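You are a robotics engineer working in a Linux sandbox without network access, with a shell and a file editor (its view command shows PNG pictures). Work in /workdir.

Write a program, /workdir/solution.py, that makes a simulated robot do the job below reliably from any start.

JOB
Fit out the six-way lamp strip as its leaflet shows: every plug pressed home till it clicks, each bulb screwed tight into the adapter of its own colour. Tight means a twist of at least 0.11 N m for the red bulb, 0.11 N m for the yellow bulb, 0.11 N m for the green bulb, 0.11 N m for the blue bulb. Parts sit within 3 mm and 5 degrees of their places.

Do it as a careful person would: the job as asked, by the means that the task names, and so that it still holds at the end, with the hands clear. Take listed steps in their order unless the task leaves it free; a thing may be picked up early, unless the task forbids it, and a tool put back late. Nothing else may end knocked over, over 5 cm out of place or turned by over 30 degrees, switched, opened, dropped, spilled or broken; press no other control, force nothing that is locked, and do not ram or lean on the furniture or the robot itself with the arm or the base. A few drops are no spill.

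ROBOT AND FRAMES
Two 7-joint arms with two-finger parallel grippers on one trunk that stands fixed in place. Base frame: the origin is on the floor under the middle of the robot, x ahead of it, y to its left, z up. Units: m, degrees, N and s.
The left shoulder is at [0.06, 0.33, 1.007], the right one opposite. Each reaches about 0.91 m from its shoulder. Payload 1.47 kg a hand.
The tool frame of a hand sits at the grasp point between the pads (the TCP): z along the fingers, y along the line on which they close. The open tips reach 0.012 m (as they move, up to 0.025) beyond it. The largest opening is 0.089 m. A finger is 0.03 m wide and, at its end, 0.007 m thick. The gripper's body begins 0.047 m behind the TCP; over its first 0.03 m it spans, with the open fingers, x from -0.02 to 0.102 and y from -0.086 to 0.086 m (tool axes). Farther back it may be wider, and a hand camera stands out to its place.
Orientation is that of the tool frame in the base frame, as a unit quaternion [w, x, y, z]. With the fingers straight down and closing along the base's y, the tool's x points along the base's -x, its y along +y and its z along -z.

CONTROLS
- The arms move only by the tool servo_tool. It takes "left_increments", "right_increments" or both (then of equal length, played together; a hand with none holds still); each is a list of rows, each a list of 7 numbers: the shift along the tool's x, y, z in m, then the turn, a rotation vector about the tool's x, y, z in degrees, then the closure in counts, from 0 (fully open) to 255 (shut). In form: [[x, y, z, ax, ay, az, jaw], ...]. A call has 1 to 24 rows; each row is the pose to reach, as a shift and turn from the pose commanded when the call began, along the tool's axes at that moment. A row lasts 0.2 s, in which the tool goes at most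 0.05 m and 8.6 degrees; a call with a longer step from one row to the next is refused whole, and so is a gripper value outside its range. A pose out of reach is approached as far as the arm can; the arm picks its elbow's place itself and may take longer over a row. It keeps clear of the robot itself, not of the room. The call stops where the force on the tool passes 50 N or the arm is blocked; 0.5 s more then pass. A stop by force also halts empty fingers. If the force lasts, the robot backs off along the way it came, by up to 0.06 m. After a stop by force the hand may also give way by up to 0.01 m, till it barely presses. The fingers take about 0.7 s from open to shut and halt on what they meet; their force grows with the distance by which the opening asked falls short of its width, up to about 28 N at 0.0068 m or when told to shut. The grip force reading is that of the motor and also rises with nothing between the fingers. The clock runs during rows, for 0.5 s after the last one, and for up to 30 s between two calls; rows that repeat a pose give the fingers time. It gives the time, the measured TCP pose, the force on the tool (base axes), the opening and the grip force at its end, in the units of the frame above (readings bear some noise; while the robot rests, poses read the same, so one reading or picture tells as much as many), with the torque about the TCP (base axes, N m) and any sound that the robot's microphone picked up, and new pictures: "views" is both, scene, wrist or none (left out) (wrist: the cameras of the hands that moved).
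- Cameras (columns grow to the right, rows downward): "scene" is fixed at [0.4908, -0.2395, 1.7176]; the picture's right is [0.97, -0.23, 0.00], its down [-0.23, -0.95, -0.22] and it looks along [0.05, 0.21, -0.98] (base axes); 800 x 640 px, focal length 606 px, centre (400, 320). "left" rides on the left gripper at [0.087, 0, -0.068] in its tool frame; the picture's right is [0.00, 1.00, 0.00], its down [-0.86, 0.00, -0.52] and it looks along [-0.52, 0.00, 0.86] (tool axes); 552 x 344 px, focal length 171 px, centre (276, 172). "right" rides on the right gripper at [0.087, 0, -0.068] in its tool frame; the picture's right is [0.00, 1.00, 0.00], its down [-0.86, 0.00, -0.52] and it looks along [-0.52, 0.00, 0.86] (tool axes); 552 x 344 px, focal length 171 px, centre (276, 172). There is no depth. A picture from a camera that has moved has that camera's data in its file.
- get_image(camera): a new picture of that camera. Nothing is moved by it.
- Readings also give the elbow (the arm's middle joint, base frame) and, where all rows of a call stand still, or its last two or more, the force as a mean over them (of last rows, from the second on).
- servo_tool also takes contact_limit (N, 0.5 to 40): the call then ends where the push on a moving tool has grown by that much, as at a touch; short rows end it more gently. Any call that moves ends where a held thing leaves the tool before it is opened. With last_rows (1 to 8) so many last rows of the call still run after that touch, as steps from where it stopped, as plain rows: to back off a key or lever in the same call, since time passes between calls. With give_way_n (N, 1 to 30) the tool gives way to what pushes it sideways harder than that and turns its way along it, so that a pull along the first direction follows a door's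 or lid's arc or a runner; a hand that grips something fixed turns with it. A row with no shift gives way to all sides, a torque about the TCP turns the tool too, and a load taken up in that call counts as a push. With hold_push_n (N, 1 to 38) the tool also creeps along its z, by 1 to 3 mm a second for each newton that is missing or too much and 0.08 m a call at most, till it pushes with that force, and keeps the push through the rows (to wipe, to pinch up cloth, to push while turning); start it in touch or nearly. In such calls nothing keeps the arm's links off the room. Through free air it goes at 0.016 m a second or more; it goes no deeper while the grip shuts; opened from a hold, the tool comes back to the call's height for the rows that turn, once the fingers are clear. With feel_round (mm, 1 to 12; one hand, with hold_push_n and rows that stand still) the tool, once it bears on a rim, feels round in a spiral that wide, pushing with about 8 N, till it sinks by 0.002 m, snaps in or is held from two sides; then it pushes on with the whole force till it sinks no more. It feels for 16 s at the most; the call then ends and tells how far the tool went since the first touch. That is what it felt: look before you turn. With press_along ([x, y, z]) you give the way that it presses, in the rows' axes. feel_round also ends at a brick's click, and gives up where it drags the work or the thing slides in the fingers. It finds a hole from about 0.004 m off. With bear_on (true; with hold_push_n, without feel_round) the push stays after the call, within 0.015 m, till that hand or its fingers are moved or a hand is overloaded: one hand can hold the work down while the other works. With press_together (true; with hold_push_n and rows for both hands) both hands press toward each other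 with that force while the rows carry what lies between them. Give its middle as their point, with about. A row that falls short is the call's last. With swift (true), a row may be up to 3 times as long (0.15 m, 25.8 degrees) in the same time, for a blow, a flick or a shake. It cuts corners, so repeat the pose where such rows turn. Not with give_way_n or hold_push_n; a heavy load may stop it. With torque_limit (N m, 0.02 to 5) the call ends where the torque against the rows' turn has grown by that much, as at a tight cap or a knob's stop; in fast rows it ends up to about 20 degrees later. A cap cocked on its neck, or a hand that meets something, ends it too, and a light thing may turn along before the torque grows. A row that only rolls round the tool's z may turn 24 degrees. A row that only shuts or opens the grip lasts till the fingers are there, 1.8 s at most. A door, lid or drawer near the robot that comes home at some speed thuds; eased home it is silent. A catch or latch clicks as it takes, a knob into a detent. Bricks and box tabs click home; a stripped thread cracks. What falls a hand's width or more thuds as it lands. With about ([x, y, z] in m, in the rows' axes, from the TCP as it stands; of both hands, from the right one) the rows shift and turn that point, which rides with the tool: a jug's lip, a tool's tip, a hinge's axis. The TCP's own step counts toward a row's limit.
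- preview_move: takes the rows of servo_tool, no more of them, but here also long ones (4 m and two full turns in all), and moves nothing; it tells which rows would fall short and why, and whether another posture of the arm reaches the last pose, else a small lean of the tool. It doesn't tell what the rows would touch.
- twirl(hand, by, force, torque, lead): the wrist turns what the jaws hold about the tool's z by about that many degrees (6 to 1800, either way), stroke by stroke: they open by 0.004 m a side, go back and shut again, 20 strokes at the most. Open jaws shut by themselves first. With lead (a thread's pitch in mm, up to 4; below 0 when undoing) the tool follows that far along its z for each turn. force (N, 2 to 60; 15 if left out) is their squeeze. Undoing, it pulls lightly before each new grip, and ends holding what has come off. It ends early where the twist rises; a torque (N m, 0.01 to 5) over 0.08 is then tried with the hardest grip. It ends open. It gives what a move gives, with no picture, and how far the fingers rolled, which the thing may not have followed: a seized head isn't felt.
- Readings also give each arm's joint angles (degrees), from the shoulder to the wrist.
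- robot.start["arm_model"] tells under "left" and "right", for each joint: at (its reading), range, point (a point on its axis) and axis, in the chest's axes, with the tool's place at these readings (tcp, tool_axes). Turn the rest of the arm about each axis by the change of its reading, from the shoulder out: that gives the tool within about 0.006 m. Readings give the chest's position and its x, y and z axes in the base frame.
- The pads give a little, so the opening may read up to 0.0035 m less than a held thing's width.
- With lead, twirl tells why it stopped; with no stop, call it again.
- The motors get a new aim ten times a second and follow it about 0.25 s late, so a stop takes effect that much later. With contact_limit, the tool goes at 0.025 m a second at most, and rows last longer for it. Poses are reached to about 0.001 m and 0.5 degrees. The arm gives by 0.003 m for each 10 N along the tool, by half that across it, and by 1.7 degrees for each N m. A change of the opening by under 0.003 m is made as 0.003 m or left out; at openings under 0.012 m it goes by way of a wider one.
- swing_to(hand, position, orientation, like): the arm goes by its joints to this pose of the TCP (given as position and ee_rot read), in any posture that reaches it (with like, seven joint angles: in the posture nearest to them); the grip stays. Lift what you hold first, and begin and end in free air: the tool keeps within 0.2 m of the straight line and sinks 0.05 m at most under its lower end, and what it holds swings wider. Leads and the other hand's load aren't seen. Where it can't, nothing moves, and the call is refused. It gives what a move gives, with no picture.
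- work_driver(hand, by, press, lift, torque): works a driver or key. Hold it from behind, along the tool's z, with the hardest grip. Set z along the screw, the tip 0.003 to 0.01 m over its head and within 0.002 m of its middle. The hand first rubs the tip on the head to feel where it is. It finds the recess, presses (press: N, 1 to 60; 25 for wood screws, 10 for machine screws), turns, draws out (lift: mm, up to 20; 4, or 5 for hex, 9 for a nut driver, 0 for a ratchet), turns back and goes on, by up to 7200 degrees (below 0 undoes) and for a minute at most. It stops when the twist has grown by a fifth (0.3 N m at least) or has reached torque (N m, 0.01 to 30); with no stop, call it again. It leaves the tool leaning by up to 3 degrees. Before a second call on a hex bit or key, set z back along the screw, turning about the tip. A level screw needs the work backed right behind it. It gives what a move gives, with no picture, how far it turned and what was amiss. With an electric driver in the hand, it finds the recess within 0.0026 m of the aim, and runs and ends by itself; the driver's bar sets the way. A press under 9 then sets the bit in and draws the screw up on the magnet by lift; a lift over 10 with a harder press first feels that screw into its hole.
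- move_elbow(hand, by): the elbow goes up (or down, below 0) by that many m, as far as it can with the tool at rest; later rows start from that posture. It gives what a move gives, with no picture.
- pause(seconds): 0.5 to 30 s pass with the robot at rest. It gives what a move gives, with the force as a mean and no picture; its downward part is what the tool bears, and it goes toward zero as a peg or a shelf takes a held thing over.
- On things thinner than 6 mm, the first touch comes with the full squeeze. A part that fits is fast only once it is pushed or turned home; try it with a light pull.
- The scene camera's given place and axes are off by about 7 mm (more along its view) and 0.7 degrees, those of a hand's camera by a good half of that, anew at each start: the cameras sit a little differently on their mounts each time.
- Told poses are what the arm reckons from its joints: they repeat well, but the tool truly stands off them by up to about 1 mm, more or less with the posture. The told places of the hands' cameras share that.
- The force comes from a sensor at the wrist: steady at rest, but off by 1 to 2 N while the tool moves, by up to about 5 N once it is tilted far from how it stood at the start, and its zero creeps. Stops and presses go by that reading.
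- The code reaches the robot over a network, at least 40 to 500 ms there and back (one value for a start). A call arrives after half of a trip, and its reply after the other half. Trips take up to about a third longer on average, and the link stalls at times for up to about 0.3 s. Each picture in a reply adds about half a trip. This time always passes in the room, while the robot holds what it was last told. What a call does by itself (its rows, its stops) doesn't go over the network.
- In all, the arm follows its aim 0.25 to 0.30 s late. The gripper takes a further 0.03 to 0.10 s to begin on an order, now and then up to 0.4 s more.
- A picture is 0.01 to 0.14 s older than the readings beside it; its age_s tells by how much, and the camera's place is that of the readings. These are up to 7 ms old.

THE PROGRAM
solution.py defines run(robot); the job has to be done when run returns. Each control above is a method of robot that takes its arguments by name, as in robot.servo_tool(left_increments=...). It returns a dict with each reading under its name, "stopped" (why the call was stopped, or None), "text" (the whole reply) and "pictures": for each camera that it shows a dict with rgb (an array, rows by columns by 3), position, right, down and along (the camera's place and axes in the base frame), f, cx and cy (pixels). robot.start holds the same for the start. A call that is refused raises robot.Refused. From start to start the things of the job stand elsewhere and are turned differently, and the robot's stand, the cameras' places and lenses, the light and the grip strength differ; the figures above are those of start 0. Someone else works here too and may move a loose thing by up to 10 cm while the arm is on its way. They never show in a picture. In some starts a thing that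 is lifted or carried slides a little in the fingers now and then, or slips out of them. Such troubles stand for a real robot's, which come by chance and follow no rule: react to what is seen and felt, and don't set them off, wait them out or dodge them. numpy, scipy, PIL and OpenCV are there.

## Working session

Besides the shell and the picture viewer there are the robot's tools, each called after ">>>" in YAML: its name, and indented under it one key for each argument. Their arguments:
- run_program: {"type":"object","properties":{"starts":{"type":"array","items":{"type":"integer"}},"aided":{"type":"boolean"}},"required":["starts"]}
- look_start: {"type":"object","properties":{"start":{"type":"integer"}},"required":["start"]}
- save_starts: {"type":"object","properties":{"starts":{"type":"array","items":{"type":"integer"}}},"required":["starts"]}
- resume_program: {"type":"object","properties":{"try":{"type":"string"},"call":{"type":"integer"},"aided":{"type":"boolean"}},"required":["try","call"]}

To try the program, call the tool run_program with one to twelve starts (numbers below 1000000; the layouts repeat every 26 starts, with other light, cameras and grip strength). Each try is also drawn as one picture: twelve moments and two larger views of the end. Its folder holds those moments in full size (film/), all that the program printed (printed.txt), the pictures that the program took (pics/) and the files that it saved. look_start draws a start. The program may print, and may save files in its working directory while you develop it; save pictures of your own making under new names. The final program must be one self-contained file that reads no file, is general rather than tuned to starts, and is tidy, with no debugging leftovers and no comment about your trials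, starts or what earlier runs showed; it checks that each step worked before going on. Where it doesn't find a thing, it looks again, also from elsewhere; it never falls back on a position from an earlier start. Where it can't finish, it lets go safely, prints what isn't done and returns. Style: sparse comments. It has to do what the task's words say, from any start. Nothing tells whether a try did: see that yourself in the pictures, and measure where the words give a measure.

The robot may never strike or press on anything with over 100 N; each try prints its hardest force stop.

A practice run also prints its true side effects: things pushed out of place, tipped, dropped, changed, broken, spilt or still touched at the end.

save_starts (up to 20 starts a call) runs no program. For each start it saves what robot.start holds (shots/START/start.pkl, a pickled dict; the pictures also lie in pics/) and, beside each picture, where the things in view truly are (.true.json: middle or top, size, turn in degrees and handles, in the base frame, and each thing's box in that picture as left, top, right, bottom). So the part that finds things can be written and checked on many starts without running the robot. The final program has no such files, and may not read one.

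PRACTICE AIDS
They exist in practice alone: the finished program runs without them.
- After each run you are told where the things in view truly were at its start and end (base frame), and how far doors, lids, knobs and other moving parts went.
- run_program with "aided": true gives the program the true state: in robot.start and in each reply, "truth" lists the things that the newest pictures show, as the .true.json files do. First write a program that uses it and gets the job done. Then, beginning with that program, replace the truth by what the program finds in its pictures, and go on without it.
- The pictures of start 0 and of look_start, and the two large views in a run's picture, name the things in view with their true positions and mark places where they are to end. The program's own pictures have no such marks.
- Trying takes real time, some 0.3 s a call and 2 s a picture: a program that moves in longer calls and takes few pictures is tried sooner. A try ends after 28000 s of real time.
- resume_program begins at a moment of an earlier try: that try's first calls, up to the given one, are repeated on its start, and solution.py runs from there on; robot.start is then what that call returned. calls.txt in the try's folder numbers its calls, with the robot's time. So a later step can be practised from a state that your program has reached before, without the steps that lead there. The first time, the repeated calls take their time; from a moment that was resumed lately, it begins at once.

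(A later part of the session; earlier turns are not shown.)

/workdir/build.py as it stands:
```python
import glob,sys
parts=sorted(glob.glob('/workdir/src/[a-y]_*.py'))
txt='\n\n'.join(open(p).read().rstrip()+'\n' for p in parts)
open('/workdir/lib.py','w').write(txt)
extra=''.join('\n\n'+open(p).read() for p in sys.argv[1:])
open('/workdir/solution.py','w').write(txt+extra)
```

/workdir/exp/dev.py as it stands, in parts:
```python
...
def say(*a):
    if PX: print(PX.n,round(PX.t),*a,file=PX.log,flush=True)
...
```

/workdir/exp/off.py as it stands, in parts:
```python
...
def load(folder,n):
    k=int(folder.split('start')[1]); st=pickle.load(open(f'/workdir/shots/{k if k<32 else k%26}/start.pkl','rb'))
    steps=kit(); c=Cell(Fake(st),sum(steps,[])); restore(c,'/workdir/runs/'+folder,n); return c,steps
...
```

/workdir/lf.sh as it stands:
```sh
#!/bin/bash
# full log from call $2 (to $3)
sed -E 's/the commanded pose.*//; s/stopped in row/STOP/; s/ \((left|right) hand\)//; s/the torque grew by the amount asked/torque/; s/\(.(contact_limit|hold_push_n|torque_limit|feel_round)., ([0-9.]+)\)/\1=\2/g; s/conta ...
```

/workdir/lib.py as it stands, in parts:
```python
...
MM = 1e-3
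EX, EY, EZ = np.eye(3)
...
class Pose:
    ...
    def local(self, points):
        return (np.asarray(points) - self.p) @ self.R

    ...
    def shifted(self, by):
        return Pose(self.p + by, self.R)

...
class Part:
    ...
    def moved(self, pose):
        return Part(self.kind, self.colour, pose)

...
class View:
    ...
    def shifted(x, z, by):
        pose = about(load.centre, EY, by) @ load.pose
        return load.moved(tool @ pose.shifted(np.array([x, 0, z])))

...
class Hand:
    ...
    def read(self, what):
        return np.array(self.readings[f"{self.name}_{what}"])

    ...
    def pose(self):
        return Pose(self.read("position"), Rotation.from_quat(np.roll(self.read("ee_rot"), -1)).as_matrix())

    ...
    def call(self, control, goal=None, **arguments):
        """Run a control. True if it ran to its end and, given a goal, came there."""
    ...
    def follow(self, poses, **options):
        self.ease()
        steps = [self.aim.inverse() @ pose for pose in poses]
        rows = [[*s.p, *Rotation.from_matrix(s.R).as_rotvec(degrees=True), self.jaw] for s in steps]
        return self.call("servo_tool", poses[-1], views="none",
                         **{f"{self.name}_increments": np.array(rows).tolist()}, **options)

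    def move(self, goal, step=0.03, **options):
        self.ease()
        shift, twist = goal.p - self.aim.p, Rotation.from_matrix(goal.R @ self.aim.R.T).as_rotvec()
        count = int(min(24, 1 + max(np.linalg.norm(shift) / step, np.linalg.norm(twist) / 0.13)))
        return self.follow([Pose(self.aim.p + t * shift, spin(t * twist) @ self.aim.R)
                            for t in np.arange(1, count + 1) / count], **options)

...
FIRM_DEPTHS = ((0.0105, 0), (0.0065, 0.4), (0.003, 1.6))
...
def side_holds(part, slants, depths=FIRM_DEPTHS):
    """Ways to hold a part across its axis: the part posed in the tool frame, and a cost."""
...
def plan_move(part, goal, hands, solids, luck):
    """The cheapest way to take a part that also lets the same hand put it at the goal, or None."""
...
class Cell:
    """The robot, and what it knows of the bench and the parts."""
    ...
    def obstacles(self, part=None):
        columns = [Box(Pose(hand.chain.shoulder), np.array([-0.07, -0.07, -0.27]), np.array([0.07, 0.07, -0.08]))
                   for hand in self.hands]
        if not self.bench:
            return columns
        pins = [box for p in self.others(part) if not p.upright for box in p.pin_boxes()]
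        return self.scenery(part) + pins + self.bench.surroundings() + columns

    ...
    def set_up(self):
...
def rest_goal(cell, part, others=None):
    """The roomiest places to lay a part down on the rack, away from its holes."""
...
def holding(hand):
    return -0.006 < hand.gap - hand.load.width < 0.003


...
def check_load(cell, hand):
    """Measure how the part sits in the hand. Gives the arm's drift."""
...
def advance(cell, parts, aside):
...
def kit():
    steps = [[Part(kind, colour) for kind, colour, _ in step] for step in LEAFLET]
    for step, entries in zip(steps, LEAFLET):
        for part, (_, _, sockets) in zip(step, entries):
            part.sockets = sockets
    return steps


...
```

>>> run_program:
  starts: [71,19]
  aided: true

```text
start 71: the program ran to its end; ended at 67 s after 33 calls; force stops 0; side effects: ls adapter1 is still touched; picture: runs/039_start71/film.png
truly, at the start (base frame, m): dome night light middle [0.417, 0.211, 0.753], turned -160.0 degrees; dome night light middle [0.331, 0.199, 0.754], turned 127.0 degrees; red bulb adapter middle [0.298, 0.025, 0.75], turned -71.0 degrees; yellow bulb adapter middle [0.584, 0.067, 0.756], turned -163.0 degrees; green bulb adapter middle [0.625, 0.002, 0.75], turned 133.0 degrees; blue bulb adapter middle [0.6, -0.212, 0.75], turned 41.0 degrees; red bulb middle [0.685, -0.134, 0.749], turned -122.0 degrees; yellow bulb middle [0.43, -0.114, 0.749], turned -103.0 degrees; green bulb middle [0.381, 0.036, 0.772], turned -45.0 degrees; blue bulb middle [0.438, 0.092, 0.772], turned -19.0 degrees; lamp strip leaflet middle [0.711, 0.273, 0.863], turned -44.0 degrees
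truly, at the end (base frame, m): dome night light middle [0.417, 0.211, 0.753], turned -160.0 degrees; dome night light middle [0.331, 0.199, 0.754], turned 127.0 degrees; red bulb adapter middle [0.298, 0.025, 0.75], turned -71.0 degrees; yellow bulb adapter middle [0.582, 0.067, 0.761], turned 123.0 degrees; green bulb adapter middle [0.625, 0.002, 0.75], turned 133.0 degrees; blue bulb adapter middle [0.6, -0.212, 0.75], turned 41.0 degrees; red bulb middle [0.685, -0.134, 0.749], turned -122.0 degrees; yellow bulb middle [0.43, -0.114, 0.749], turned -103.0 degrees; green bulb middle [0.381, 0.036, 0.772], turned -45.0 degrees; blue bulb middle [0.438, 0.092, 0.772], turned -19.0 degrees; lamp strip leaflet middle [0.711, 0.273, 0.863], turned -44.0 degrees; stopper rod middle [0.755, -0.178, 0.806], turned -45.0 degrees; bean hopper middle [0.806, -0.127, 0.778], turned -45.0 degrees; stand post middle [0.714, -0.219, 0.8], turned -45.0 degrees; spacer sleeve middle [0.728, -0.325, 0.745], turned -45.0 degrees

start 19: the program ran to its end; ended at 74 s after 32 calls; force stops 0; side effects: ls adapter1 is still touched; picture: runs/039_start19/film.png
truly, at the start (base frame, m): dome night light middle [0.417, 0.211, 0.753], turned -160.0 degrees; dome night light middle [0.331, 0.199, 0.754], turned 127.0 degrees; red bulb adapter middle [0.298, 0.025, 0.75], turned -71.0 degrees; yellow bulb adapter middle [0.584, 0.067, 0.756], turned -163.0 degrees; green bulb adapter middle [0.625, 0.002, 0.75], turned 133.0 degrees; blue bulb adapter middle [0.6, -0.212, 0.75], turned 41.0 degrees; red bulb middle [0.685, -0.134, 0.749], turned -122.0 degrees; yellow bulb middle [0.43, -0.114, 0.749], turned -103.0 degrees; green bulb middle [0.381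, 0.036, 0.772], turned -45.0 degrees; blue bulb middle [0.438, 0.092, 0.772], turned -19.0 degrees; stand post middle [0.714, -0.219, 0.8], turned -45.0 degrees; stopper rod middle [0.755, -0.178, 0.806], turned -45.0 degrees; lamp strip leaflet middle [0.711, 0.273, 0.863], turned -44.0 degrees; bean hopper middle [0.806, -0.127, 0.778], turned -45.0 degrees
truly, at the end (base frame, m): dome night light middle [0.417, 0.211, 0.753], turned -160.0 degrees; red bulb adapter middle [0.298, 0.025, 0.75], turned -71.0 degrees; yellow bulb adapter middle [0.583, 0.067, 0.759], turned 155.0 degrees; green bulb adapter middle [0.625, 0.002, 0.75], turned 133.0 degrees; blue bulb adapter middle [0.6, -0.212, 0.75], turned 41.0 degrees; red bulb middle [0.685, -0.134, 0.749], turned -122.0 degrees; yellow bulb middle [0.43, -0.114, 0.749], turned -103.0 degrees; green bulb middle [0.381, 0.036, 0.772], turned -45.0 degrees; blue bulb middle [0.438, 0.092, 0.772], turned -19.0 degrees; lamp strip leaflet middle [0.711, 0.273, 0.863], turned -44.0 degrees; stopper rod middle [0.755, -0.178, 0.806], turned -45.0 degrees; bean hopper middle [0.806, -0.127, 0.778], turned -45.0 degrees; stand post middle [0.714, -0.219, 0.8], turned -45.0 degrees
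```

```bash
cd /workdir && W=170 ./lf.sh 039_start71 14 34; echo; W=170 ./lf.sh 039_start19 14 34
```

```text
14 39.8 r swing 0 [564.6 37.4 821.6] g 88.8 F [0.2,-1.0,-0.3] T [0.12,0.04,-0.03] [24 43 10 81 9 62 -1]
15 40 look 148 drift [0.8 0.4 0.1]
15 40 found yellow adapter [585.7 67.1 754.4] tilt 92 ERR [ 1.7 0.1 -1.6] tilt 97 yaw -163.0 pins -48/-0
15 40 0.8s
15 40 review yellow adapter [585.7 67.1 754.5] tilt 92 ERR [ 1.7 0.1 -1.5] tilt 97 yaw -163.0 pins -48/-0
15 40 inspect yellow adapter [585.7 67.1 754.5] tilt 92 ERR [ 1.7 0.1 -1.5] tilt 97 yaw -163.0 pins 137/74
15 40 NOTE pick yellow adapter right cost 2.77 sl74 d7 op49 ->19
16 43.9 r servo 1 [564.7 38.1 821.9] g 48.8 F [0.1,-0.4,-0.2] T [0.06,0.02,-0.02] 
17 47.2 r swing 0 [544.1 53.6 815.6] g 48.8 F [-0.1,-0.6,0.1] T [0.08,0.0,0.05] [ 35 32 8 104 -38 37 -125]
18 48.5 r swing 0 [540.9 55.8 813.3] g 48.8 F [0.1,-0.5,0.0] T [0.08,0.03,0.06] [ 35 31 8 107 -47 32 -145]
19 48 look 27 drift [ 1.1 -0.3 0.6]
19 48 review yellow adapter [585.9 67.4 754.9] tilt 92 ERR [ 1.9 0.4 -1.1] tilt 97 yaw -163.0 pins 138/74
20 52.2 r servo 12 cl=6 [561.9 54.8 769.2] g 48.8 F [-0.1,-0.5,-0.2] T [0.06,-0.01,0.06] 
21 53.3 r servo 1 [561.9 54.6 769.3] g 41.3 F [0.1,-0.4,0.2] T [0.05,0.0,0.04] 
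21 53 NOTE draw [-11.9 -10.7 -0. ] [ 36.6 166.5 1.2]
22 54.6 r servo 3 [561.7 54.6 769.4] g 41.3 F [2.8,1.8,0.2] T [0.0,0.05,0.03] 
23 56.0 r servo 3 [561.5 54.5 770.1] g 41.3 F [6.5,4.8,0.1] T [-0.02,0.09,0.04] 
24 57.3 r servo 3 [561.2 54. 770.4] g 40.8 F [8.6,6.0,-0.1] T [0.02,0.04,0.05] 
25 58.6 r servo 3 [560.4 53.8 772.2] g 40.8 F [11.0,7.9,-1.6] T [0.12,-0.02,0.1] 
26 60.0 r servo 3 [559.7 53.6 773.6] g 40.8 F [12.7,9.1,-1.1] T [0.14,-0.03,0.1] 
27 61.3 r servo 3 [559.1 53.6 774.4] g 40.8 F [14.4,10.5,-1.0] T [0.17,-0.03,0.12] 
28 62.6 r servo 3 [558.5 53.3 775.6] g 40.8 F [16.8,13.1,-1.2] T [0.19,-0.08,0.14] 
29 63.9 r servo 3 [558.2 53.2 775.9] g 40.8 F [18.6,14.7,-1.2] T [0.25,-0.15,0.16] 
30 65.2 r servo 3 [557.6 53.3 776.4] g 40.8 F [21.9,17.9,-2.5] T [0.32,-0.24,0.19] 
31 65 look 13 drift [0. 0. 0.]
32 66.9 r servo 3 [557.3 53.3 776.9] g 40.8 F [22.2,17.2,-4.2] T [0.38,-0.25,0.19] 
33 67 look 14 drift [ 0. 0. -0.]
33 67 load [-1.7 -0.1 18.4] [ 53.7 -0.1 -20. ] yellow adapter [581.9 67.4 761. ] tilt 89 ERR [-0.1 0.4 0. ] tilt 89 yaw 123.0 pins 128/75

14 44.7 l swing 0 [557.7 44.4 823. ] g 88.7 F [-0.2,-0.2,0.0] T [0.03,-0.02,0.01] [ 32 24 -3 115 15 30 78]
15 45 look 151 drift [-1. -0.5 0. ]
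15 45 found yellow adapter [583.9 67.4 753.6] tilt 92 ERR [-0.1 0.4 -2.4] tilt 97 yaw -163.0 pins -48/0
15 45 0.6s
15 45 review yellow adapter [583.9 67.4 753.7] tilt 92 ERR [-0.1 0.4 -2.3] tilt 97 yaw -163.0 pins -48/0
15 45 inspect yellow adapter [583.9 67.4 753.7] tilt 92 ERR [-0.1 0.4 -2.3] tilt 97 yaw -163.0 pins 148/84
15 45 NOTE pick yellow adapter left cost 3.84 sl66 d6 op46 ->19
16 52.4 l servo 1 [557.8 44.5 822.9] g 45.6 F [-0.2,-0.1,-0.2] T [0.0,-0.03,0.0] 
17 55.9 l swing 0 [539.7 42. 812.7] g 45.6 F [-0.4,0.0,0.0] T [0.0,-0.05,-0.01] [ 29 23 8 118 -51 34 -58]
18 56 look 28 drift [-0.1 -0.3 0.2]
18 56 review yellow adapter [584.1 67.5 754.1] tilt 92 ERR [ 0.1 0.5 -1.9] tilt 97 yaw -163.0 pins 152/84
19 59.4 l servo 12 cl=6 [561.3 51.1 768.1] g 45.6 F [0.0,0.2,0.0] T [-0.04,0.01,-0.01] 
20 61.0 l servo 1 [561.1 51.1 768.1] g 40.8 F [-0.2,0.4,0.2] T [-0.06,-0.01,-0.03] 
20 61 NOTE draw [-12.7 -11.3 -0. ] [ 37. 167.1 1.6]
21 62.2 l servo 3 [561.2 50.9 768.1] g 40.8 F [1.7,2.1,0.1] T [-0.05,-0.01,-0.01] 
22 63.5 l servo 3 [561.1 50.9 768.1] g 40.8 F [4.6,2.5,0.0] T [-0.04,0.03,-0.07] 
23 64.7 l servo 3 [561.1 50.7 768.1] g 40.8 F [5.0,3.6,0.1] T [-0.02,0.04,-0.02] 
24 65.9 l servo 3 [561. 50.7 768.2] g 40.8 F [7.4,4.2,0.1] T [-0.04,0.04,-0.09] 
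25 67.2 l servo 3 [560.7 50.7 769. ] g 40.8 F [9.6,4.8,0.1] T [-0.02,0.05,-0.14] 
26 68.4 l servo 3 [560.5 50.5 769.3] g 40.8 F [10.9,6.2,0.0] T [0.03,-0.05,-0.14] 
27 69.6 l servo 3 [559.9 50.2 770.6] g 40.8 F [12.7,7.1,0.6] T [0.02,-0.07,-0.18] 
28 70.8 l servo 3 [559.8 50. 770.8] g 40.8 F [13.1,8.4,0.7] T [0.06,-0.13,-0.16] 
29 72.0 l servo 3 [559.1 50.1 771.5] g 40.8 F [14.9,9.4,1.2] T [0.04,-0.16,-0.22] 
30 72 look 10 drift [0. 0. 0.]
31 73.5 l servo 3 [558.8 50.1 772.9] g 40.8 F [13.9,9.5,0.8] T [0.05,-0.11,-0.13] 
32 74 look 13 drift [ 0. -0. 0.]
32 74 load [-1.9 -0.1 17.9] [ 51.4 0. -25.2] yellow adapter [583.5 68. 758.2] tilt 91 ERR [ 0.5 1. -0.8] tilt 92 yaw 155.0 pins 141/84
```

```bash
cd /workdir && export PYTHONPATH=$PYTHONPATH:exp OMP_NUM_THREADS=1 && grep -E "yellow adapter" runs/036_start71/log.txt | grep -E "NOTE|SETBACK|load|inspect" | cut -c1-190 | sed -E 's/  +/ /g'; grep -n "hardest" runs/036_start71/log.txt | head -1 | cut -c1-250
```

```text
207 443 inspect yellow adapter [584.4 67.2 754. ] tilt 92 ERR [ 0.4 0.2 -2. ] tilt 97 yaw -163.0 pins 138/76
207 443 NOTE pick yellow adapter left cost 3.37 sl66 d6 op46 ->19
216 465 SETBACK the yellow adapter slipped from the fingers
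288 630 inspect yellow adapter [583.2 68.7 753.7] tilt 92 ERR [ 0.2 -0.3 -1.3] tilt 98 yaw 138.0 pins -50/59
288 630 NOTE pick yellow adapter left cost 3.51 sl66 d7 op49 ->19
298 651 load [-3.8 -0.3 12.5] [ 51.3 -0. -25.6] yellow adapter [583.7 72.8 785.8] tilt 89 ERR [0.7 1.8 9.8] tilt 73 yaw 118.0 pins -46/59
302 657 SETBACK the yellow adapter slipped from the fingers
386 834 inspect yellow adapter [590.4 61.5 756.3] tilt 89 ERR [ 1.4 1.5 -0.7] tilt 90 yaw 140.0 pins 131/83
386 834 NOTE pick yellow adapter right cost 1.81 sl-78 d6 op53 ->14
394 851 SETBACK the yellow adapter slipped from the fingers
403 870 inspect yellow adapter [586.5 68. 759.1] tilt 100 ERR [ 1.5 0. -0.9] tilt 103 yaw 155.0 pins 138/49
403 870 NOTE pick yellow adapter right cost 1.32 sl78 d11 op53 ->14
412 891 SETBACK the yellow adapter slipped from the fingers
421 911 inspect yellow adapter [591.9 58.4 763.5] tilt 100 ERR [ 0.9 0.4 -0.5] tilt 103 yaw -135.0 pins -138/80
421 911 NOTE pick yellow adapter right cost 2.99 sl90 d6 op53 ->14
430 932 load [-1.1 0.2 20.1] [ 53. 0.1 -21.9] yellow adapter [591.7 61.7 781.1] tilt 79 ERR [-0.3 0.7 0.1] tilt 79 yaw 127.0 pins 86/78
432 938 SETBACK the yellow adapter slipped from the fingers
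440 957 inspect yellow adapter [582.3 68.5 763. ] tilt 109 ERR [1.3 0.5 0. ] tilt 111 yaw 156.0 pins 156/40
440 957 NOTE pick yellow adapter left cost 2.71 sl90 d3 op53 ->14
450 975 load [ 1.5 -0.2 29.7] [ 56. -0.1 -12.3] yellow adapter [584.3 69.8 779. ] tilt 97 ERR [ 1.3 -0.2 -0. ] tilt 98 yaw 146.0 pins 144/43
452 980 SETBACK the yellow adapter slipped from the fingers
462 1002 inspect yellow adapter [585.3 70.8 776.4] tilt 102 ERR [1.3 0.8 0.4] tilt 104 yaw 152.0 pins 153/51
462 1002 NOTE pick yellow adapter left cost 2.09 sl90 d7 op53 ->14
471 1024 SETBACK the yellow adapter slipped from the fingers
480 1043 inspect yellow adapter [585.5 70.6 777.7] tilt 101 ERR [ 1.5 0.6 -0.3] tilt 104 yaw 153.0 pins 152/53
480 1043 NOTE pick yellow adapter left cost 2.08 sl102 d7 op53 ->14
492 1070 load [-0.3 -0. 19.3] [55.7 0. 13.6] yellow adapter [584.3 68.9 816.6] tilt 103 ERR [ 1.3 0.9 -2.4] tilt 109 yaw 159.0 pins 154/52
496 1076 load [ 0.7 0.1 18.9] [54.7 0.1 17.2] yellow adapter [492.9 22.9 801.3] tilt 94 ERR [-1.1 -1.1 -0.7] tilt 95 yaw -128.0 pins -129/60
506 1096 inspect yellow adapter [491. 23.9 774.2] tilt 88 ERR [-1. 0.9 -0.8] tilt 90 yaw -135.0 pins -137/52
506 1096 NOTE pick yellow adapter right cost 1.98 sl58 d6 op53 ->19
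513 1110 load [-7.6 -0. 18.1] [ 49.2 0. -29.4] yellow adapter [490.8 23.5 815.4] tilt 90 ERR [-1.2 0.5 0.4] tilt 89 yaw -137.0 pins -135/53
517 1116 load [-7.4 0. 18.9] [ 48. 0. -31.4] yellow adapter [559.4 -31.3 805.4] tilt 2 ERR [ 0.4 -1.3 -1.6] tilt 1 yaw 145.0 pins 150/-2
520 1122 NOTE pick yellow adapter left cost 2.62 sl12 d10 op53 ->31
530 1145 load [ 0.4 0. 13.4] [ 11.9 0. -56.1] yellow adapter [558. -30.2 815.4] tilt 1 ERR [ 0. -1.2 -0.6] tilt 0 yaw 145.0 pins 150/0
533 1148 load [ 0.4 0. 13.4] [ 11.9 0. -56.1] yellow adapter [575.2 152.2 825.8] tilt 0 ERR [ 0.2 -1.8 -1.2] tilt 1 yaw 175.0 pins 180/-0
767:     471 1023.7 l servo 2 [571.3  47.8 817.2] g 0.0 F [-1.3, -1.7, 5.5] T [0.19, -0.07, 0.04]  stops so far: 1, the hardest at 54 N stopped in row 2 (left hand): the force on the tool passed its limit at 54 N (the readings are from after the stop
```

```bash
cd /workdir && cat > exp/e42.py <<'EOF'
def lift(cell, hand):
    part, start = hand.load.moved(hand.pose @ hand.load.pose), hand.aim
    mode = MODE[0]
    say('NOTE mode', mode, cell.bench.rack.local(part.tip)*1e3)
    out = hand.load.pose.z
    up = hand.pose.R.T @ EZ
    def pull(force, rows, about):
        hand.pressing = hand.call("servo_tool", views="none", about=list(about), hold_push_n=force, press_along=out.tolist(), **{f"{hand.name}_increments": np.array([[*r, hand.jaw] for r in rows]).tolist()})
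    wave = np.sin(np.arange(1, 25) * np.pi / 12)
    hand.move(start.shifted(0.002*EZ))
    for k in range(3):
        if mode == 0: pull(15, [[0,0,0,*(out*24*w)] for w in wave], hand.load.centre)
        if mode == 1: pull(15, [[0,0,0,*(up*20*w)] for w in wave], hand.load.tip + 0.012*out)
        if mode == 2: pull(25+5*k, [[0]*6]*24, hand.load.centre)
        if mode == 3: pull(15, [[*(up*0.02*abs(w)),0,0,0] for w in wave], hand.load.centre)
        say('moved', (hand.pose.p-start.p)*1e3)
        if np.linalg.norm(hand.pose.p-start.p)>0.014 or not holding(hand): break
    hand.pressing=False
    hand.call("servo_tool", views="none", hold_push_n=1, press_along=out.tolist(), give_way_n=1, **{f"{hand.name}_increments": [[0]*6+[hand.jaw]]*8})
    low = hand.aim
    for t in np.arange(4, 41, 6):
        hand.follow([low.shifted(EZ * t * MM)]*3)
        if np.linalg.norm(hand.read('force'))>15 or not holding(hand): break
    try: check_load(cell,hand)
    except Setback: pass
    raise KeyError
MODE=[0]
def FROM_START(robot):
    here=np.array(robot.start['pictures']['scene']['position'])
    for m,k in enumerate((19,45,71,97)):
        if np.linalg.norm(pickle.load(open(f'/workdir/shots/{k}/start.pkl','rb'))['pictures']['scene']['position']-here)<1e-4: MODE[0]=m
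    steps = kit(); cell = Cell(robot, sum(steps, [])); cell.set_up()
    part=[p for p in cell.parts if p.name=='yellow adapter'][0]
    try: advance(cell,[part],True)
    except KeyError: pass
EOF
python3 build.py exp/dev.py exp/e42.py
```

```text
(no output)
```

>>> save_starts:
  starts: [45,71,97]

```text
shots/45: start.pkl, pics/000_scene.true.json, pics/000_right.true.json, pics/000_left.true.json
shots/71: start.pkl, pics/000_scene.true.json, pics/000_right.true.json, pics/000_left.true.json
shots/97: start.pkl, pics/000_scene.true.json, pics/000_right.true.json, pics/000_left.true.json
```

>>> run_program:
  starts: [19,45,71,97]
  aided: true

```text
start 19: the program ran to its end; ended at 87 s after 31 calls; force stops 0; side effects: none; picture: runs/041_start19/film.png
truly, at the start (base frame, m): dome night light middle [0.417, 0.211, 0.753], turned -160.0 degrees; dome night light middle [0.331, 0.199, 0.754], turned 127.0 degrees; red bulb adapter middle [0.298, 0.025, 0.75], turned -71.0 degrees; yellow bulb adapter middle [0.584, 0.067, 0.756], turned -163.0 degrees; green bulb adapter middle [0.625, 0.002, 0.75], turned 133.0 degrees; blue bulb adapter middle [0.6, -0.212, 0.75], turned 41.0 degrees; red bulb middle [0.685, -0.134, 0.749], turned -122.0 degrees; yellow bulb middle [0.43, -0.114, 0.749], turned -103.0 degrees; green bulb middle [0.381, 0.036, 0.772], turned -45.0 degrees; blue bulb middle [0.438, 0.092, 0.772], turned -19.0 degrees; stand post middle [0.714, -0.219, 0.8], turned -45.0 degrees; stopper rod middle [0.755, -0.178, 0.806], turned -45.0 degrees; lamp strip leaflet middle [0.711, 0.273, 0.863], turned -44.0 degrees; bean hopper middle [0.806, -0.127, 0.778], turned -45.0 degrees
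truly, at the end (base frame, m): dome night light middle [0.331, 0.199, 0.754], turned 127.0 degrees; red bulb adapter middle [0.298, 0.025, 0.75], turned -71.0 degrees; yellow bulb adapter middle [0.578, 0.075, 0.755], turned 128.0 degrees; green bulb adapter middle [0.625, 0.002, 0.75], turned 133.0 degrees; blue bulb adapter middle [0.6, -0.212, 0.75], turned 41.0 degrees; red bulb middle [0.685, -0.134, 0.749], turned -122.0 degrees; yellow bulb middle [0.43, -0.114, 0.749], turned -103.0 degrees; green bulb middle [0.381, 0.036, 0.772], turned -45.0 degrees; blue bulb middle [0.438, 0.092, 0.772], turned -19.0 degrees; lamp strip leaflet middle [0.711, 0.273, 0.863], turned -44.0 degrees; stopper rod middle [0.755, -0.178, 0.806], turned -45.0 degrees; bean hopper middle [0.806, -0.127, 0.778], turned -45.0 degrees; stand post middle [0.714, -0.219, 0.8], turned -45.0 degrees

start 45: the program ran to its end; ended at 88 s after 33 calls; force stops 0; side effects: ls adapter1 is still touched; picture: runs/041_start45/film.png
truly, at the start (base frame, m): dome night light middle [0.417, 0.211, 0.753], turned -160.0 degrees; dome night light middle [0.331, 0.199, 0.754], turned 127.0 degrees; red bulb adapter middle [0.298, 0.025, 0.75], turned -71.0 degrees; yellow bulb adapter middle [0.584, 0.067, 0.756], turned -163.0 degrees; green bulb adapter middle [0.625, 0.002, 0.75], turned 133.0 degrees; blue bulb adapter middle [0.6, -0.212, 0.75], turned 41.0 degrees; red bulb middle [0.685, -0.134, 0.749], turned -122.0 degrees; yellow bulb middle [0.43, -0.114, 0.749], turned -103.0 degrees; green bulb middle [0.381, 0.036, 0.772], turned -45.0 degrees; blue bulb middle [0.438, 0.092, 0.772], turned -19.0 degrees; lamp strip leaflet middle [0.711, 0.273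, 0.863], turned -44.0 degrees; stand post middle [0.714, -0.219, 0.8], turned -45.0 degrees; stopper rod middle [0.755, -0.178, 0.806], turned -45.0 degrees; bean hopper middle [0.806, -0.127, 0.778], turned -45.0 degrees
truly, at the end (base frame, m): dome night light middle [0.331, 0.199, 0.754], turned 127.0 degrees; red bulb adapter middle [0.298, 0.025, 0.75], turned -71.0 degrees; yellow bulb adapter middle [0.586, 0.069, 0.785], turned 137.0 degrees; green bulb adapter middle [0.631, -0.004, 0.75], turned -146.0 degrees; blue bulb adapter middle [0.6, -0.212, 0.75], turned 41.0 degrees; red bulb middle [0.685, -0.134, 0.749], turned -122.0 degrees; yellow bulb middle [0.43, -0.114, 0.749], turned -103.0 degrees; green bulb middle [0.381, 0.036, 0.772], turned -45.0 degrees; blue bulb middle [0.438, 0.092, 0.772], turned -19.0 degrees; lamp strip leaflet middle [0.711, 0.273, 0.863], turned -44.0 degrees; stopper rod middle [0.755, -0.178, 0.806], turned -45.0 degrees; bean hopper middle [0.806, -0.127, 0.778], turned -45.0 degrees; stand post middle [0.714, -0.219, 0.8], turned -45.0 degrees; spacer sleeve middle [0.728, -0.325, 0.745], turned -45.0 degrees

start 71: the program ran to its end; ended at 81 s after 30 calls; force stops 0; side effects: none; picture: runs/041_start71/film.png
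truly, at the start (base frame, m): dome night light middle [0.417, 0.211, 0.753], turned -160.0 degrees; dome night light middle [0.331, 0.199, 0.754], turned 127.0 degrees; red bulb adapter middle [0.298, 0.025, 0.75], turned -71.0 degrees; yellow bulb adapter middle [0.584, 0.067, 0.756], turned -163.0 degrees; green bulb adapter middle [0.625, 0.002, 0.75], turned 133.0 degrees; blue bulb adapter middle [0.6, -0.212, 0.75], turned 41.0 degrees; red bulb middle [0.685, -0.134, 0.749], turned -122.0 degrees; yellow bulb middle [0.43, -0.114, 0.749], turned -103.0 degrees; green bulb middle [0.381, 0.036, 0.772], turned -45.0 degrees; blue bulb middle [0.438, 0.092, 0.772], turned -19.0 degrees; lamp strip leaflet middle [0.711, 0.273, 0.863], turned -44.0 degrees
truly, at the end (base frame, m): dome night light middle [0.417, 0.211, 0.753], turned -160.0 degrees; dome night light middle [0.331, 0.199, 0.754], turned 127.0 degrees; red bulb adapter middle [0.298, 0.025, 0.75], turned -71.0 degrees; yellow bulb adapter middle [0.589, 0.064, 0.756], turned 163.0 degrees; green bulb adapter middle [0.625, 0.002, 0.75], turned 133.0 degrees; blue bulb adapter middle [0.6, -0.212, 0.75], turned 41.0 degrees; red bulb middle [0.685, -0.134, 0.749], turned -122.0 degrees; yellow bulb middle [0.43, -0.114, 0.749], turned -103.0 degrees; green bulb middle [0.381, 0.036, 0.772], turned -45.0 degrees; blue bulb middle [0.438, 0.092, 0.772], turned -19.0 degrees; lamp strip leaflet middle [0.711, 0.273, 0.863], turned -44.0 degrees; stopper rod middle [0.755, -0.178, 0.806], turned -45.0 degrees; stand post middle [0.714, -0.219, 0.8], turned -45.0 degrees; bean hopper middle [0.806, -0.127, 0.778], turned -45.0 degrees; spacer sleeve middle [0.728, -0.325, 0.745], turned -45.0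 degrees

start 97: the program ran to its end; ended at 68 s after 24 calls; force stops 0; side effects: none; picture: runs/041_start97/film.png
truly, at the start (base frame, m): dome night light middle [0.417, 0.211, 0.753], turned -160.0 degrees; dome night light middle [0.331, 0.199, 0.754], turned 127.0 degrees; red bulb adapter middle [0.298, 0.025, 0.75], turned -71.0 degrees; yellow bulb adapter middle [0.584, 0.067, 0.756], turned -163.0 degrees; green bulb adapter middle [0.625, 0.002, 0.75], turned 133.0 degrees; blue bulb adapter middle [0.6, -0.212, 0.75], turned 41.0 degrees; red bulb middle [0.685, -0.134, 0.749], turned -122.0 degrees; yellow bulb middle [0.43, -0.114, 0.749], turned -103.0 degrees; green bulb middle [0.381, 0.036, 0.772], turned -45.0 degrees; blue bulb middle [0.438, 0.092, 0.772], turned -19.0 degrees; stand post middle [0.714, -0.219, 0.8], turned -45.0 degrees; stopper rod middle [0.755, -0.178, 0.806], turned -45.0 degrees; spacer sleeve middle [0.728, -0.325, 0.745], turned -45.0 degrees; lamp strip leaflet middle [0.711, 0.273, 0.863], turned -44.0 degrees; bean hopper middle [0.806, -0.127, 0.778], turned -45.0 degrees
truly, at the end (base frame, m): dome night light middle [0.417, 0.211, 0.753], turned -160.0 degrees; dome night light middle [0.331, 0.199, 0.754], turned 127.0 degrees; red bulb adapter middle [0.298, 0.025, 0.75], turned -71.0 degrees; yellow bulb adapter middle [0.584, 0.069, 0.756], turned 145.0 degrees; green bulb adapter middle [0.625, 0.002, 0.75], turned 133.0 degrees; blue bulb adapter middle [0.6, -0.212, 0.75], turned 41.0 degrees; red bulb middle [0.685, -0.134, 0.749], turned -122.0 degrees; yellow bulb middle [0.43, -0.114, 0.749], turned -103.0 degrees; green bulb middle [0.381, 0.036, 0.772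], turned -45.0 degrees; blue bulb middle [0.438, 0.092, 0.772], turned -19.0 degrees; lamp strip leaflet middle [0.711, 0.273, 0.863], turned -44.0 degrees; stopper rod middle [0.755, -0.178, 0.806], turned -45.0 degrees; stand post middle [0.714, -0.219, 0.8], turned -45.0 degrees; bean hopper middle [0.806, -0.127, 0.778], turned -45.0 degrees; spacer sleeve middle [0.728, -0.325, 0.745], turned -45.0 degrees
```

```bash
cd /workdir && for k in 19 45 71 97; do n=$(grep "NOTE mode" runs/041_start$k/log.txt | cut -d' ' -f1); echo "## $k"; W=200 ./lf.sh 041_start$k $n 40 | sed -E 's/ T \[/ T[/' ; done
```

```text
## 19
20 60.3 l servo 1 [561.8 51.1 768.2] g 40.5 F [-0.2,0.2,0.3] T[-0.04,-0.02,-0.01] 
20 60 NOTE mode 0 [ 37.5 166.7 1.6]
21 61.2 l servo 1 [561.9 51.1 770.3] g 40.5 F [-0.3,0.1,-0.4] T[-0.02,-0.03,-0.01] 
22 66.6 l servo 24 push=15 [557.7 49.3 771.4] g 40.8 F [11.5,8.1,0.9] T[0.19,-0.23,-0.06] 
22 67 moved [-3.7 -1.8 3.1]
23 72.1 l servo 24 push=15 [556. 49.6 769.9] g 40.8 F [10.6,9.6,-0.7] T[0.16,-0.22,0.03] 
23 72 moved [-5.4 -1.5 1.6]
24 77.5 l servo 24 push=15 [555.5 49.3 769.5] g 40.8 F [11.1,9.0,-1.4] T[0.1,-0.15,0.0] 
24 78 moved [-5.9 -1.8 1.2]
25 79.8 l servo 8 push=1 [557. 48.4 769. ] g 40.8 F [1.5,2.0,-0.1] T[0.07,-0.03,0.07] 
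26 81.0 l servo 3 [557.3 48.3 773.3] g 40.8 F [1.8,2.0,-1.4] T[-0.03,-0.05,-0.01] 
27 82.2 l servo 3 [557. 48.6 778.9] g 40.8 F [2.6,1.3,-1.2] T[0.05,0.0,0.01] 
28 83.4 l servo 3 [557.3 47.5 786. ] g 40.5 F [1.3,0.9,-0.7] T[-0.03,-0.02,-0.02] 
29 84.7 l servo 3 [555.2 46. 791.2] g 38.8 F [-1.4,-1.5,-0.9] T[-0.03,0.01,-0.02] 
30 85.9 l servo 3 [556.1 47.4 797.3] g 38.8 F [-1.7,-1.0,-1.3] T[-0.07,0.06,0.0] 
31 86.7 l servo 3 [556.6 47.4 803.6] g 13.9 F [0.1,-0.1,0.0] T[-0.01,0.03,0.0] STOP 3: the held thing left the tool; 
31 87 SETBACK the yellow adapter slipped from the fingers
## 45
20 58.9 l servo 1 [562.3 51.5 769.5] g 40.8 F [-0.1,0.1,-0.4] T[-0.01,-0.01,-0.01] 
20 59 NOTE mode 1 [ 38.1 166.9 1.7]
21 59.7 l servo 1 [562.4 51.2 771.5] g 40.8 F [-0.1,0.2,-1.0] T[-0.01,0.01,-0.01] 
22 65.2 l servo 24 push=15 [560.5 49.1 773.3] g 40.8 F [12.1,9.9,0.8] T[0.08,-0.1,-0.07] 
22 65 moved [-1.8 -2.3 3.9]
23 70.7 l servo 24 push=15 [559.4 48.7 772.4] g 40.8 F [13.1,9.4,-0.2] T[0.04,-0.08,-0.13] 
23 71 moved [-2.9 -2.7 3. ]
24 76.1 l servo 24 push=15 [558.8 48.6 772.3] g 40.8 F [12.4,9.3,-0.8] T[0.07,-0.13,-0.1] 
24 76 moved [-3.5 -2.8 2.9]
25 78.4 l servo 8 push=1 [559.4 48.1 772.2] g 40.8 F [0.9,2.3,-0.1] T[0.01,0.01,0.05] 
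26 79.7 l servo 3 [559.4 48.3 774.8] g 40.8 F [1.3,2.3,-1.6] T[-0.01,0.03,0.04] 
27 81.0 l servo 3 [559.7 47.8 781.4] g 40.8 F [2.8,2.5,-2.1] T[-0.04,0.06,-0.02] 
28 82.8 l servo 3 [559. 48.1 789.4] g 40.4 F [-0.5,3.6,1.6] T[0.19,-0.07,0.19] 
29 84.1 l servo 3 [559.1 48.4 792.2] g 40.4 F [1.2,3.1,-1.8] T[0.06,0.05,0.11] 
30 85.4 l servo 3 [559. 48.6 798.2] g 40.4 F [1.4,3.1,-2.4] T[0.01,0.03,0.06] 
31 86.6 l servo 3 [558.9 48.4 805.8] g 40.0 F [-0.9,3.1,-1.0] T[-0.08,0.15,0.11] 
32 87.9 l servo 3 [557.1 47.5 810. ] g 39.3 F [-2.4,2.7,-2.2] T[0.02,0.15,0.21] 
33 88 look 27 drift [-0.3 0.2 -0.3]
33 88 load [-2.8 0.2 29.2] [ 51.6 -0. -25. ] yellow adapter [586.5 68.6 785. ] tilt 90 ERR [ 0.5 -0.4 0. ] tilt 91 yaw 137.0 pins 133/72
## 71
21 55.6 r servo 1 [562. 54.4 768.9] g 41.3 F [0.0,-0.6,0.3] T[0.08,-0.03,0.05] 
21 56 NOTE mode 2 [ 36.8 166.4 1.2]
22 56.5 r servo 1 [562. 54.4 770.7] g 41.3 F [0.2,-0.3,-0.5] T[0.08,0.0,0.06] 
23 62.0 r servo 24 push=25 [558.4 53.4 777.8] g 40.8 F [18.6,16.7,-2.3] T[0.25,-0.17,0.24] 
23 62 moved [-3.3 -1.5 8.6]
24 67.6 r servo 24 push=30 [555. 51.1 778.9] g 40.8 F [24.0,20.3,-3.1] T[0.45,-0.32,0.28] 
24 68 moved [-6.7 -3.8 9.7]
25 73.1 r servo 24 push=35 [541.7 39.6 779.5] g 39.2 F [27.8,24.0,-5.5] T[0.43,-0.35,0.2] 
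25 73 moved [-20. -15.3 10.3]
26 75.4 r servo 8 push=1 [543.7 40.2 774.3] g 39.2 F [1.8,0.6,2.4] T[0.17,-0.08,0.04] 
27 76.7 r servo 3 [543.1 40. 776.1] g 39.2 F [2.9,1.5,-0.4] T[0.16,-0.02,0.02] 
28 78.0 r servo 3 [543.3 39. 781.5] g 39.2 F [2.5,1.6,-1.7] T[0.11,0.05,0.12] 
29 79.5 r servo 3 [542.7 38.3 787.5] g 38.8 F [-1.3,-1.8,-0.5] T[0.08,0.04,0.07] 
30 80.7 r servo 3 [542.9 39.7 794.4] g 0.0 F [0.2,-0.2,-0.5] T[0.03,0.02,0.04] STOP 3: the held thing left the tool; 
30 81 SETBACK the yellow adapter slipped from the fingers
## 97
20 61.0 l servo 1 [562.5 51.5 769. ] g 40.8 F [0.6,-0.8,0.0] T[0.09,0.1,0.09] 
20 61 NOTE mode 3 [ 38. 167. 1.6]
21 62.0 l servo 1 [562.7 51.8 771.1] g 40.8 F [0.9,-0.7,-0.7] T[0.08,0.14,0.09] 
22 64.7 l servo 24 push=15 [540.7 30.7 788.8] g 0.0 F [-0.5,-1.7,3.1] T[0.01,0.16,0.06] STOP 10: the held thing left the tool; 
22 65 moved [-22.1 -20.8 19.2]
23 66.6 l servo 8 push=1 [538.6 31.2 788.4] g 0.0 F [0.8,-0.9,0.4] T[0.07,0.19,0.09] STOP 6: the held thing left the tool; 
24 67.9 l servo 3 [538.5 31.4 792.8] g 0.0 F [1.1,-1.3,0.1] T[0.15,0.18,0.14] 
24 68 SETBACK the yellow adapter slipped from the fingers
```

```bash
cd /workdir && cat > exp/e42.py <<'EOF'
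def way_out(part, solids): return np.zeros(3)
def lift(cell, hand):
    start = hand.aim
    say('NOTE mode', MODE[0], hand.load.pose.local([0,0,0.005])*1e3)
    step = (0.0005, 0.001, 0.002, 0.0005)[MODE[0]]
    for h in np.arange(0, 0.048, 0.008):
        hand.follow([start.shifted(EZ*(h+t)) for t in np.arange(step, 0.0081, step)])
        if np.linalg.norm(hand.read('force'))>15 or not holding(hand): break
    try: check_load(cell,hand)
    except Setback: pass
    raise KeyError
def moves(cell, part, aside=False):
    goal = rest_goal(cell, part)
    keep_=part.shape.holds
    part.shape.holds = np.array([0.042 if MODE[0]==3 else 0.03])
    goal.holds = list(side_holds(part, (90,-90,78,-78,102,-102), FIRM_DEPTHS))
    part.shape.holds = keep_
    plan = plan_move(part, goal, cell.hands, cell.obstacles(part), lambda: 0)
    return [(plan.cost, plan, lay_down)] if plan else []
MODE=[0]
def FROM_START(robot):
    here=np.array(robot.start['pictures']['scene']['position'])
    for m,k in enumerate((19,45,71,97)):
        if np.linalg.norm(pickle.load(open(f'/workdir/shots/{k}/start.pkl','rb'))['pictures']['scene']['position']-here)<1e-4: MODE[0]=m
    steps = kit(); cell = Cell(robot, sum(steps, [])); cell.set_up()
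    part=[p for p in cell.parts if p.name=='yellow adapter'][0]
    try: advance(cell,[part],True)
    except KeyError: pass
EOF
python3 build.py exp/dev.py exp/e42.py
```

```text
(no output)
```

>>> run_program:
  starts: [19,45,71,97]
  aided: true

```text
start 19: the program ran to its end; ended at 79 s after 27 calls; force stops 1, the hardest at 50 N; side effects: ls adapter1 is still touched; picture: runs/042_start19/film.png
truly, at the start (base frame, m): dome night light middle [0.417, 0.211, 0.753], turned -160.0 degrees; dome night light middle [0.331, 0.199, 0.754], turned 127.0 degrees; red bulb adapter middle [0.298, 0.025, 0.75], turned -71.0 degrees; yellow bulb adapter middle [0.584, 0.067, 0.756], turned -163.0 degrees; green bulb adapter middle [0.625, 0.002, 0.75], turned 133.0 degrees; blue bulb adapter middle [0.6, -0.212, 0.75], turned 41.0 degrees; red bulb middle [0.685, -0.134, 0.749], turned -122.0 degrees; yellow bulb middle [0.43, -0.114, 0.749], turned -103.0 degrees; green bulb middle [0.381, 0.036, 0.772], turned -45.0 degrees; blue bulb middle [0.438, 0.092, 0.772], turned -19.0 degrees; stand post middle [0.714, -0.219, 0.8], turned -45.0 degrees; stopper rod middle [0.755, -0.178, 0.806], turned -45.0 degrees; lamp strip leaflet middle [0.711, 0.273, 0.863], turned -44.0 degrees; bean hopper middle [0.806, -0.127, 0.778], turned -45.0 degrees
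truly, at the end (base frame, m): dome night light middle [0.417, 0.211, 0.753], turned -160.0 degrees; dome night light middle [0.331, 0.199, 0.754], turned 127.0 degrees; red bulb adapter middle [0.298, 0.025, 0.75], turned -71.0 degrees; yellow bulb adapter middle [0.582, 0.069, 0.801], turned 42.0 degrees; green bulb adapter middle [0.625, 0.002, 0.75], turned 133.0 degrees; blue bulb adapter middle [0.6, -0.212, 0.75], turned 41.0 degrees; red bulb middle [0.685, -0.134, 0.749], turned -122.0 degrees; yellow bulb middle [0.43, -0.114, 0.749], turned -103.0 degrees; green bulb middle [0.381, 0.036, 0.772], turned -45.0 degrees; blue bulb middle [0.438, 0.092, 0.772], turned -19.0 degrees; lamp strip leaflet middle [0.711, 0.273, 0.863], turned -44.0 degrees; bean hopper middle [0.806, -0.127, 0.778], turned -45.0 degrees; stopper rod middle [0.755, -0.178, 0.806], turned -45.0 degrees; stand post middle [0.714, -0.219, 0.8], turned -45.0 degrees; spacer sleeve middle [0.728, -0.325, 0.745], turned -45.0 degrees

start 45: the program ran to its end; ended at 71 s after 27 calls; force stops 1, the hardest at 50 N; side effects: ls adapter1 is still touched; picture: runs/042_start45/film.png
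truly, at the start (base frame, m): dome night light middle [0.417, 0.211, 0.753], turned -160.0 degrees; dome night light middle [0.331, 0.199, 0.754], turned 127.0 degrees; red bulb adapter middle [0.298, 0.025, 0.75], turned -71.0 degrees; yellow bulb adapter middle [0.584, 0.067, 0.756], turned -163.0 degrees; green bulb adapter middle [0.625, 0.002, 0.75], turned 133.0 degrees; blue bulb adapter middle [0.6, -0.212, 0.75], turned 41.0 degrees; red bulb middle [0.685, -0.134, 0.749], turned -122.0 degrees; yellow bulb middle [0.43, -0.114, 0.749], turned -103.0 degrees; green bulb middle [0.381, 0.036, 0.772], turned -45.0 degrees; blue bulb middle [0.438, 0.092, 0.772], turned -19.0 degrees; lamp strip leaflet middle [0.711, 0.273, 0.863], turned -44.0 degrees; stand post middle [0.714, -0.219, 0.8], turned -45.0 degrees; stopper rod middle [0.755, -0.178, 0.806], turned -45.0 degrees; bean hopper middle [0.806, -0.127, 0.778], turned -45.0 degrees
truly, at the end (base frame, m): dome night light middle [0.417, 0.211, 0.753], turned -160.0 degrees; dome night light middle [0.331, 0.199, 0.754], turned 127.0 degrees; red bulb adapter middle [0.298, 0.025, 0.75], turned -71.0 degrees; yellow bulb adapter middle [0.58, 0.063, 0.8], turned 49.0 degrees; green bulb adapter middle [0.625, 0.002, 0.75], turned 133.0 degrees; blue bulb adapter middle [0.6, -0.212, 0.75], turned 41.0 degrees; red bulb middle [0.685, -0.134, 0.749], turned -122.0 degrees; yellow bulb middle [0.43, -0.114, 0.749], turned -103.0 degrees; green bulb middle [0.381, 0.036, 0.772], turned -45.0 degrees; blue bulb middle [0.438, 0.092, 0.772], turned -19.0 degrees; lamp strip leaflet middle [0.711, 0.273, 0.863], turned -44.0 degrees; bean hopper middle [0.806, -0.127, 0.778], turned -45.0 degrees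; stopper rod middle [0.755, -0.178, 0.806], turned -45.0 degrees; stand post middle [0.714, -0.219, 0.8], turned -45.0 degrees; spacer sleeve middle [0.728, -0.325, 0.745], turned -45.0 degrees

start 71: the program ran to its end; ended at 62 s after 27 calls; force stops 0; side effects: ls adapter1 is still touched; picture: runs/042_start71/film.png
truly, at the start (base frame, m): dome night light middle [0.417, 0.211, 0.753], turned -160.0 degrees; dome night light middle [0.331, 0.199, 0.754], turned 127.0 degrees; red bulb adapter middle [0.298, 0.025, 0.75], turned -71.0 degrees; yellow bulb adapter middle [0.584, 0.067, 0.756], turned -163.0 degrees; green bulb adapter middle [0.625, 0.002, 0.75], turned 133.0 degrees; blue bulb adapter middle [0.6, -0.212, 0.75], turned 41.0 degrees; red bulb middle [0.685, -0.134, 0.749], turned -122.0 degrees; yellow bulb middle [0.43, -0.114, 0.749], turned -103.0 degrees; green bulb middle [0.381, 0.036, 0.772], turned -45.0 degrees; blue bulb middle [0.438, 0.092, 0.772], turned -19.0 degrees; lamp strip leaflet middle [0.711, 0.273, 0.863], turned -44.0 degrees
truly, at the end (base frame, m): dome night light middle [0.417, 0.211, 0.753], turned -160.0 degrees; dome night light middle [0.331, 0.199, 0.754], turned 127.0 degrees; red bulb adapter middle [0.298, 0.025, 0.75], turned -71.0 degrees; yellow bulb adapter middle [0.584, 0.067, 0.8], turned 55.0 degrees; green bulb adapter middle [0.625, 0.002, 0.75], turned 133.0 degrees; blue bulb adapter middle [0.6, -0.212, 0.75], turned 41.0 degrees; red bulb middle [0.685, -0.134, 0.749], turned -122.0 degrees; yellow bulb middle [0.43, -0.114, 0.749], turned -103.0 degrees; green bulb middle [0.381, 0.036, 0.772], turned -45.0 degrees; blue bulb middle [0.438, 0.092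, 0.772], turned -19.0 degrees; lamp strip leaflet middle [0.711, 0.273, 0.863], turned -44.0 degrees; bean hopper middle [0.806, -0.127, 0.778], turned -45.0 degrees; stopper rod middle [0.755, -0.178, 0.806], turned -45.0 degrees; stand post middle [0.714, -0.219, 0.8], turned -45.0 degrees; spacer sleeve middle [0.728, -0.325, 0.745], turned -45.0 degrees

start 97: the program ran to its end; ended at 82 s after 27 calls; force stops 1, the hardest at 50 N; side effects: ls adapter1 is still touched; picture: runs/042_start97/film.png
truly, at the start (base frame, m): dome night light middle [0.417, 0.211, 0.753], turned -160.0 degrees; dome night light middle [0.331, 0.199, 0.754], turned 127.0 degrees; red bulb adapter middle [0.298, 0.025, 0.75], turned -71.0 degrees; yellow bulb adapter middle [0.584, 0.067, 0.756], turned -163.0 degrees; green bulb adapter middle [0.625, 0.002, 0.75], turned 133.0 degrees; blue bulb adapter middle [0.6, -0.212, 0.75], turned 41.0 degrees; red bulb middle [0.685, -0.134, 0.749], turned -122.0 degrees; yellow bulb middle [0.43, -0.114, 0.749], turned -103.0 degrees; green bulb middle [0.381, 0.036, 0.772], turned -45.0 degrees; blue bulb middle [0.438, 0.092, 0.772], turned -19.0 degrees; stand post middle [0.714, -0.219, 0.8], turned -45.0 degrees; stopper rod middle [0.755, -0.178, 0.806], turned -45.0 degrees; spacer sleeve middle [0.728, -0.325, 0.745], turned -45.0 degrees; lamp strip leaflet middle [0.711, 0.273, 0.863], turned -44.0 degrees; bean hopper middle [0.806, -0.127, 0.778], turned -45.0 degrees
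truly, at the end (base frame, m): dome night light middle [0.417, 0.211, 0.753], turned -160.0 degrees; dome night light middle [0.331, 0.199, 0.754], turned 127.0 degrees; red bulb adapter middle [0.298, 0.025, 0.75], turned -71.0 degrees; yellow bulb adapter middle [0.582, 0.066, 0.796], turned 40.0 degrees; green bulb adapter middle [0.632, 0.008, 0.751], turned 43.0 degrees; blue bulb adapter middle [0.6, -0.212, 0.75], turned 41.0 degrees; red bulb middle [0.685, -0.134, 0.749], turned -122.0 degrees; yellow bulb middle [0.43, -0.114, 0.749], turned -103.0 degrees; green bulb middle [0.381, 0.036, 0.772], turned -45.0 degrees; blue bulb middle [0.438, 0.092, 0.772], turned -19.0 degrees; lamp strip leaflet middle [0.711, 0.273, 0.863], turned -44.0 degrees; stopper rod middle [0.755, -0.178, 0.806], turned -45.0 degrees; bean hopper middle [0.806, -0.127, 0.778], turned -45.0 degrees; stand post middle [0.714, -0.219, 0.8], turned -45.0 degrees; spacer sleeve middle [0.728, -0.325, 0.745], turned -45.0 degrees
```

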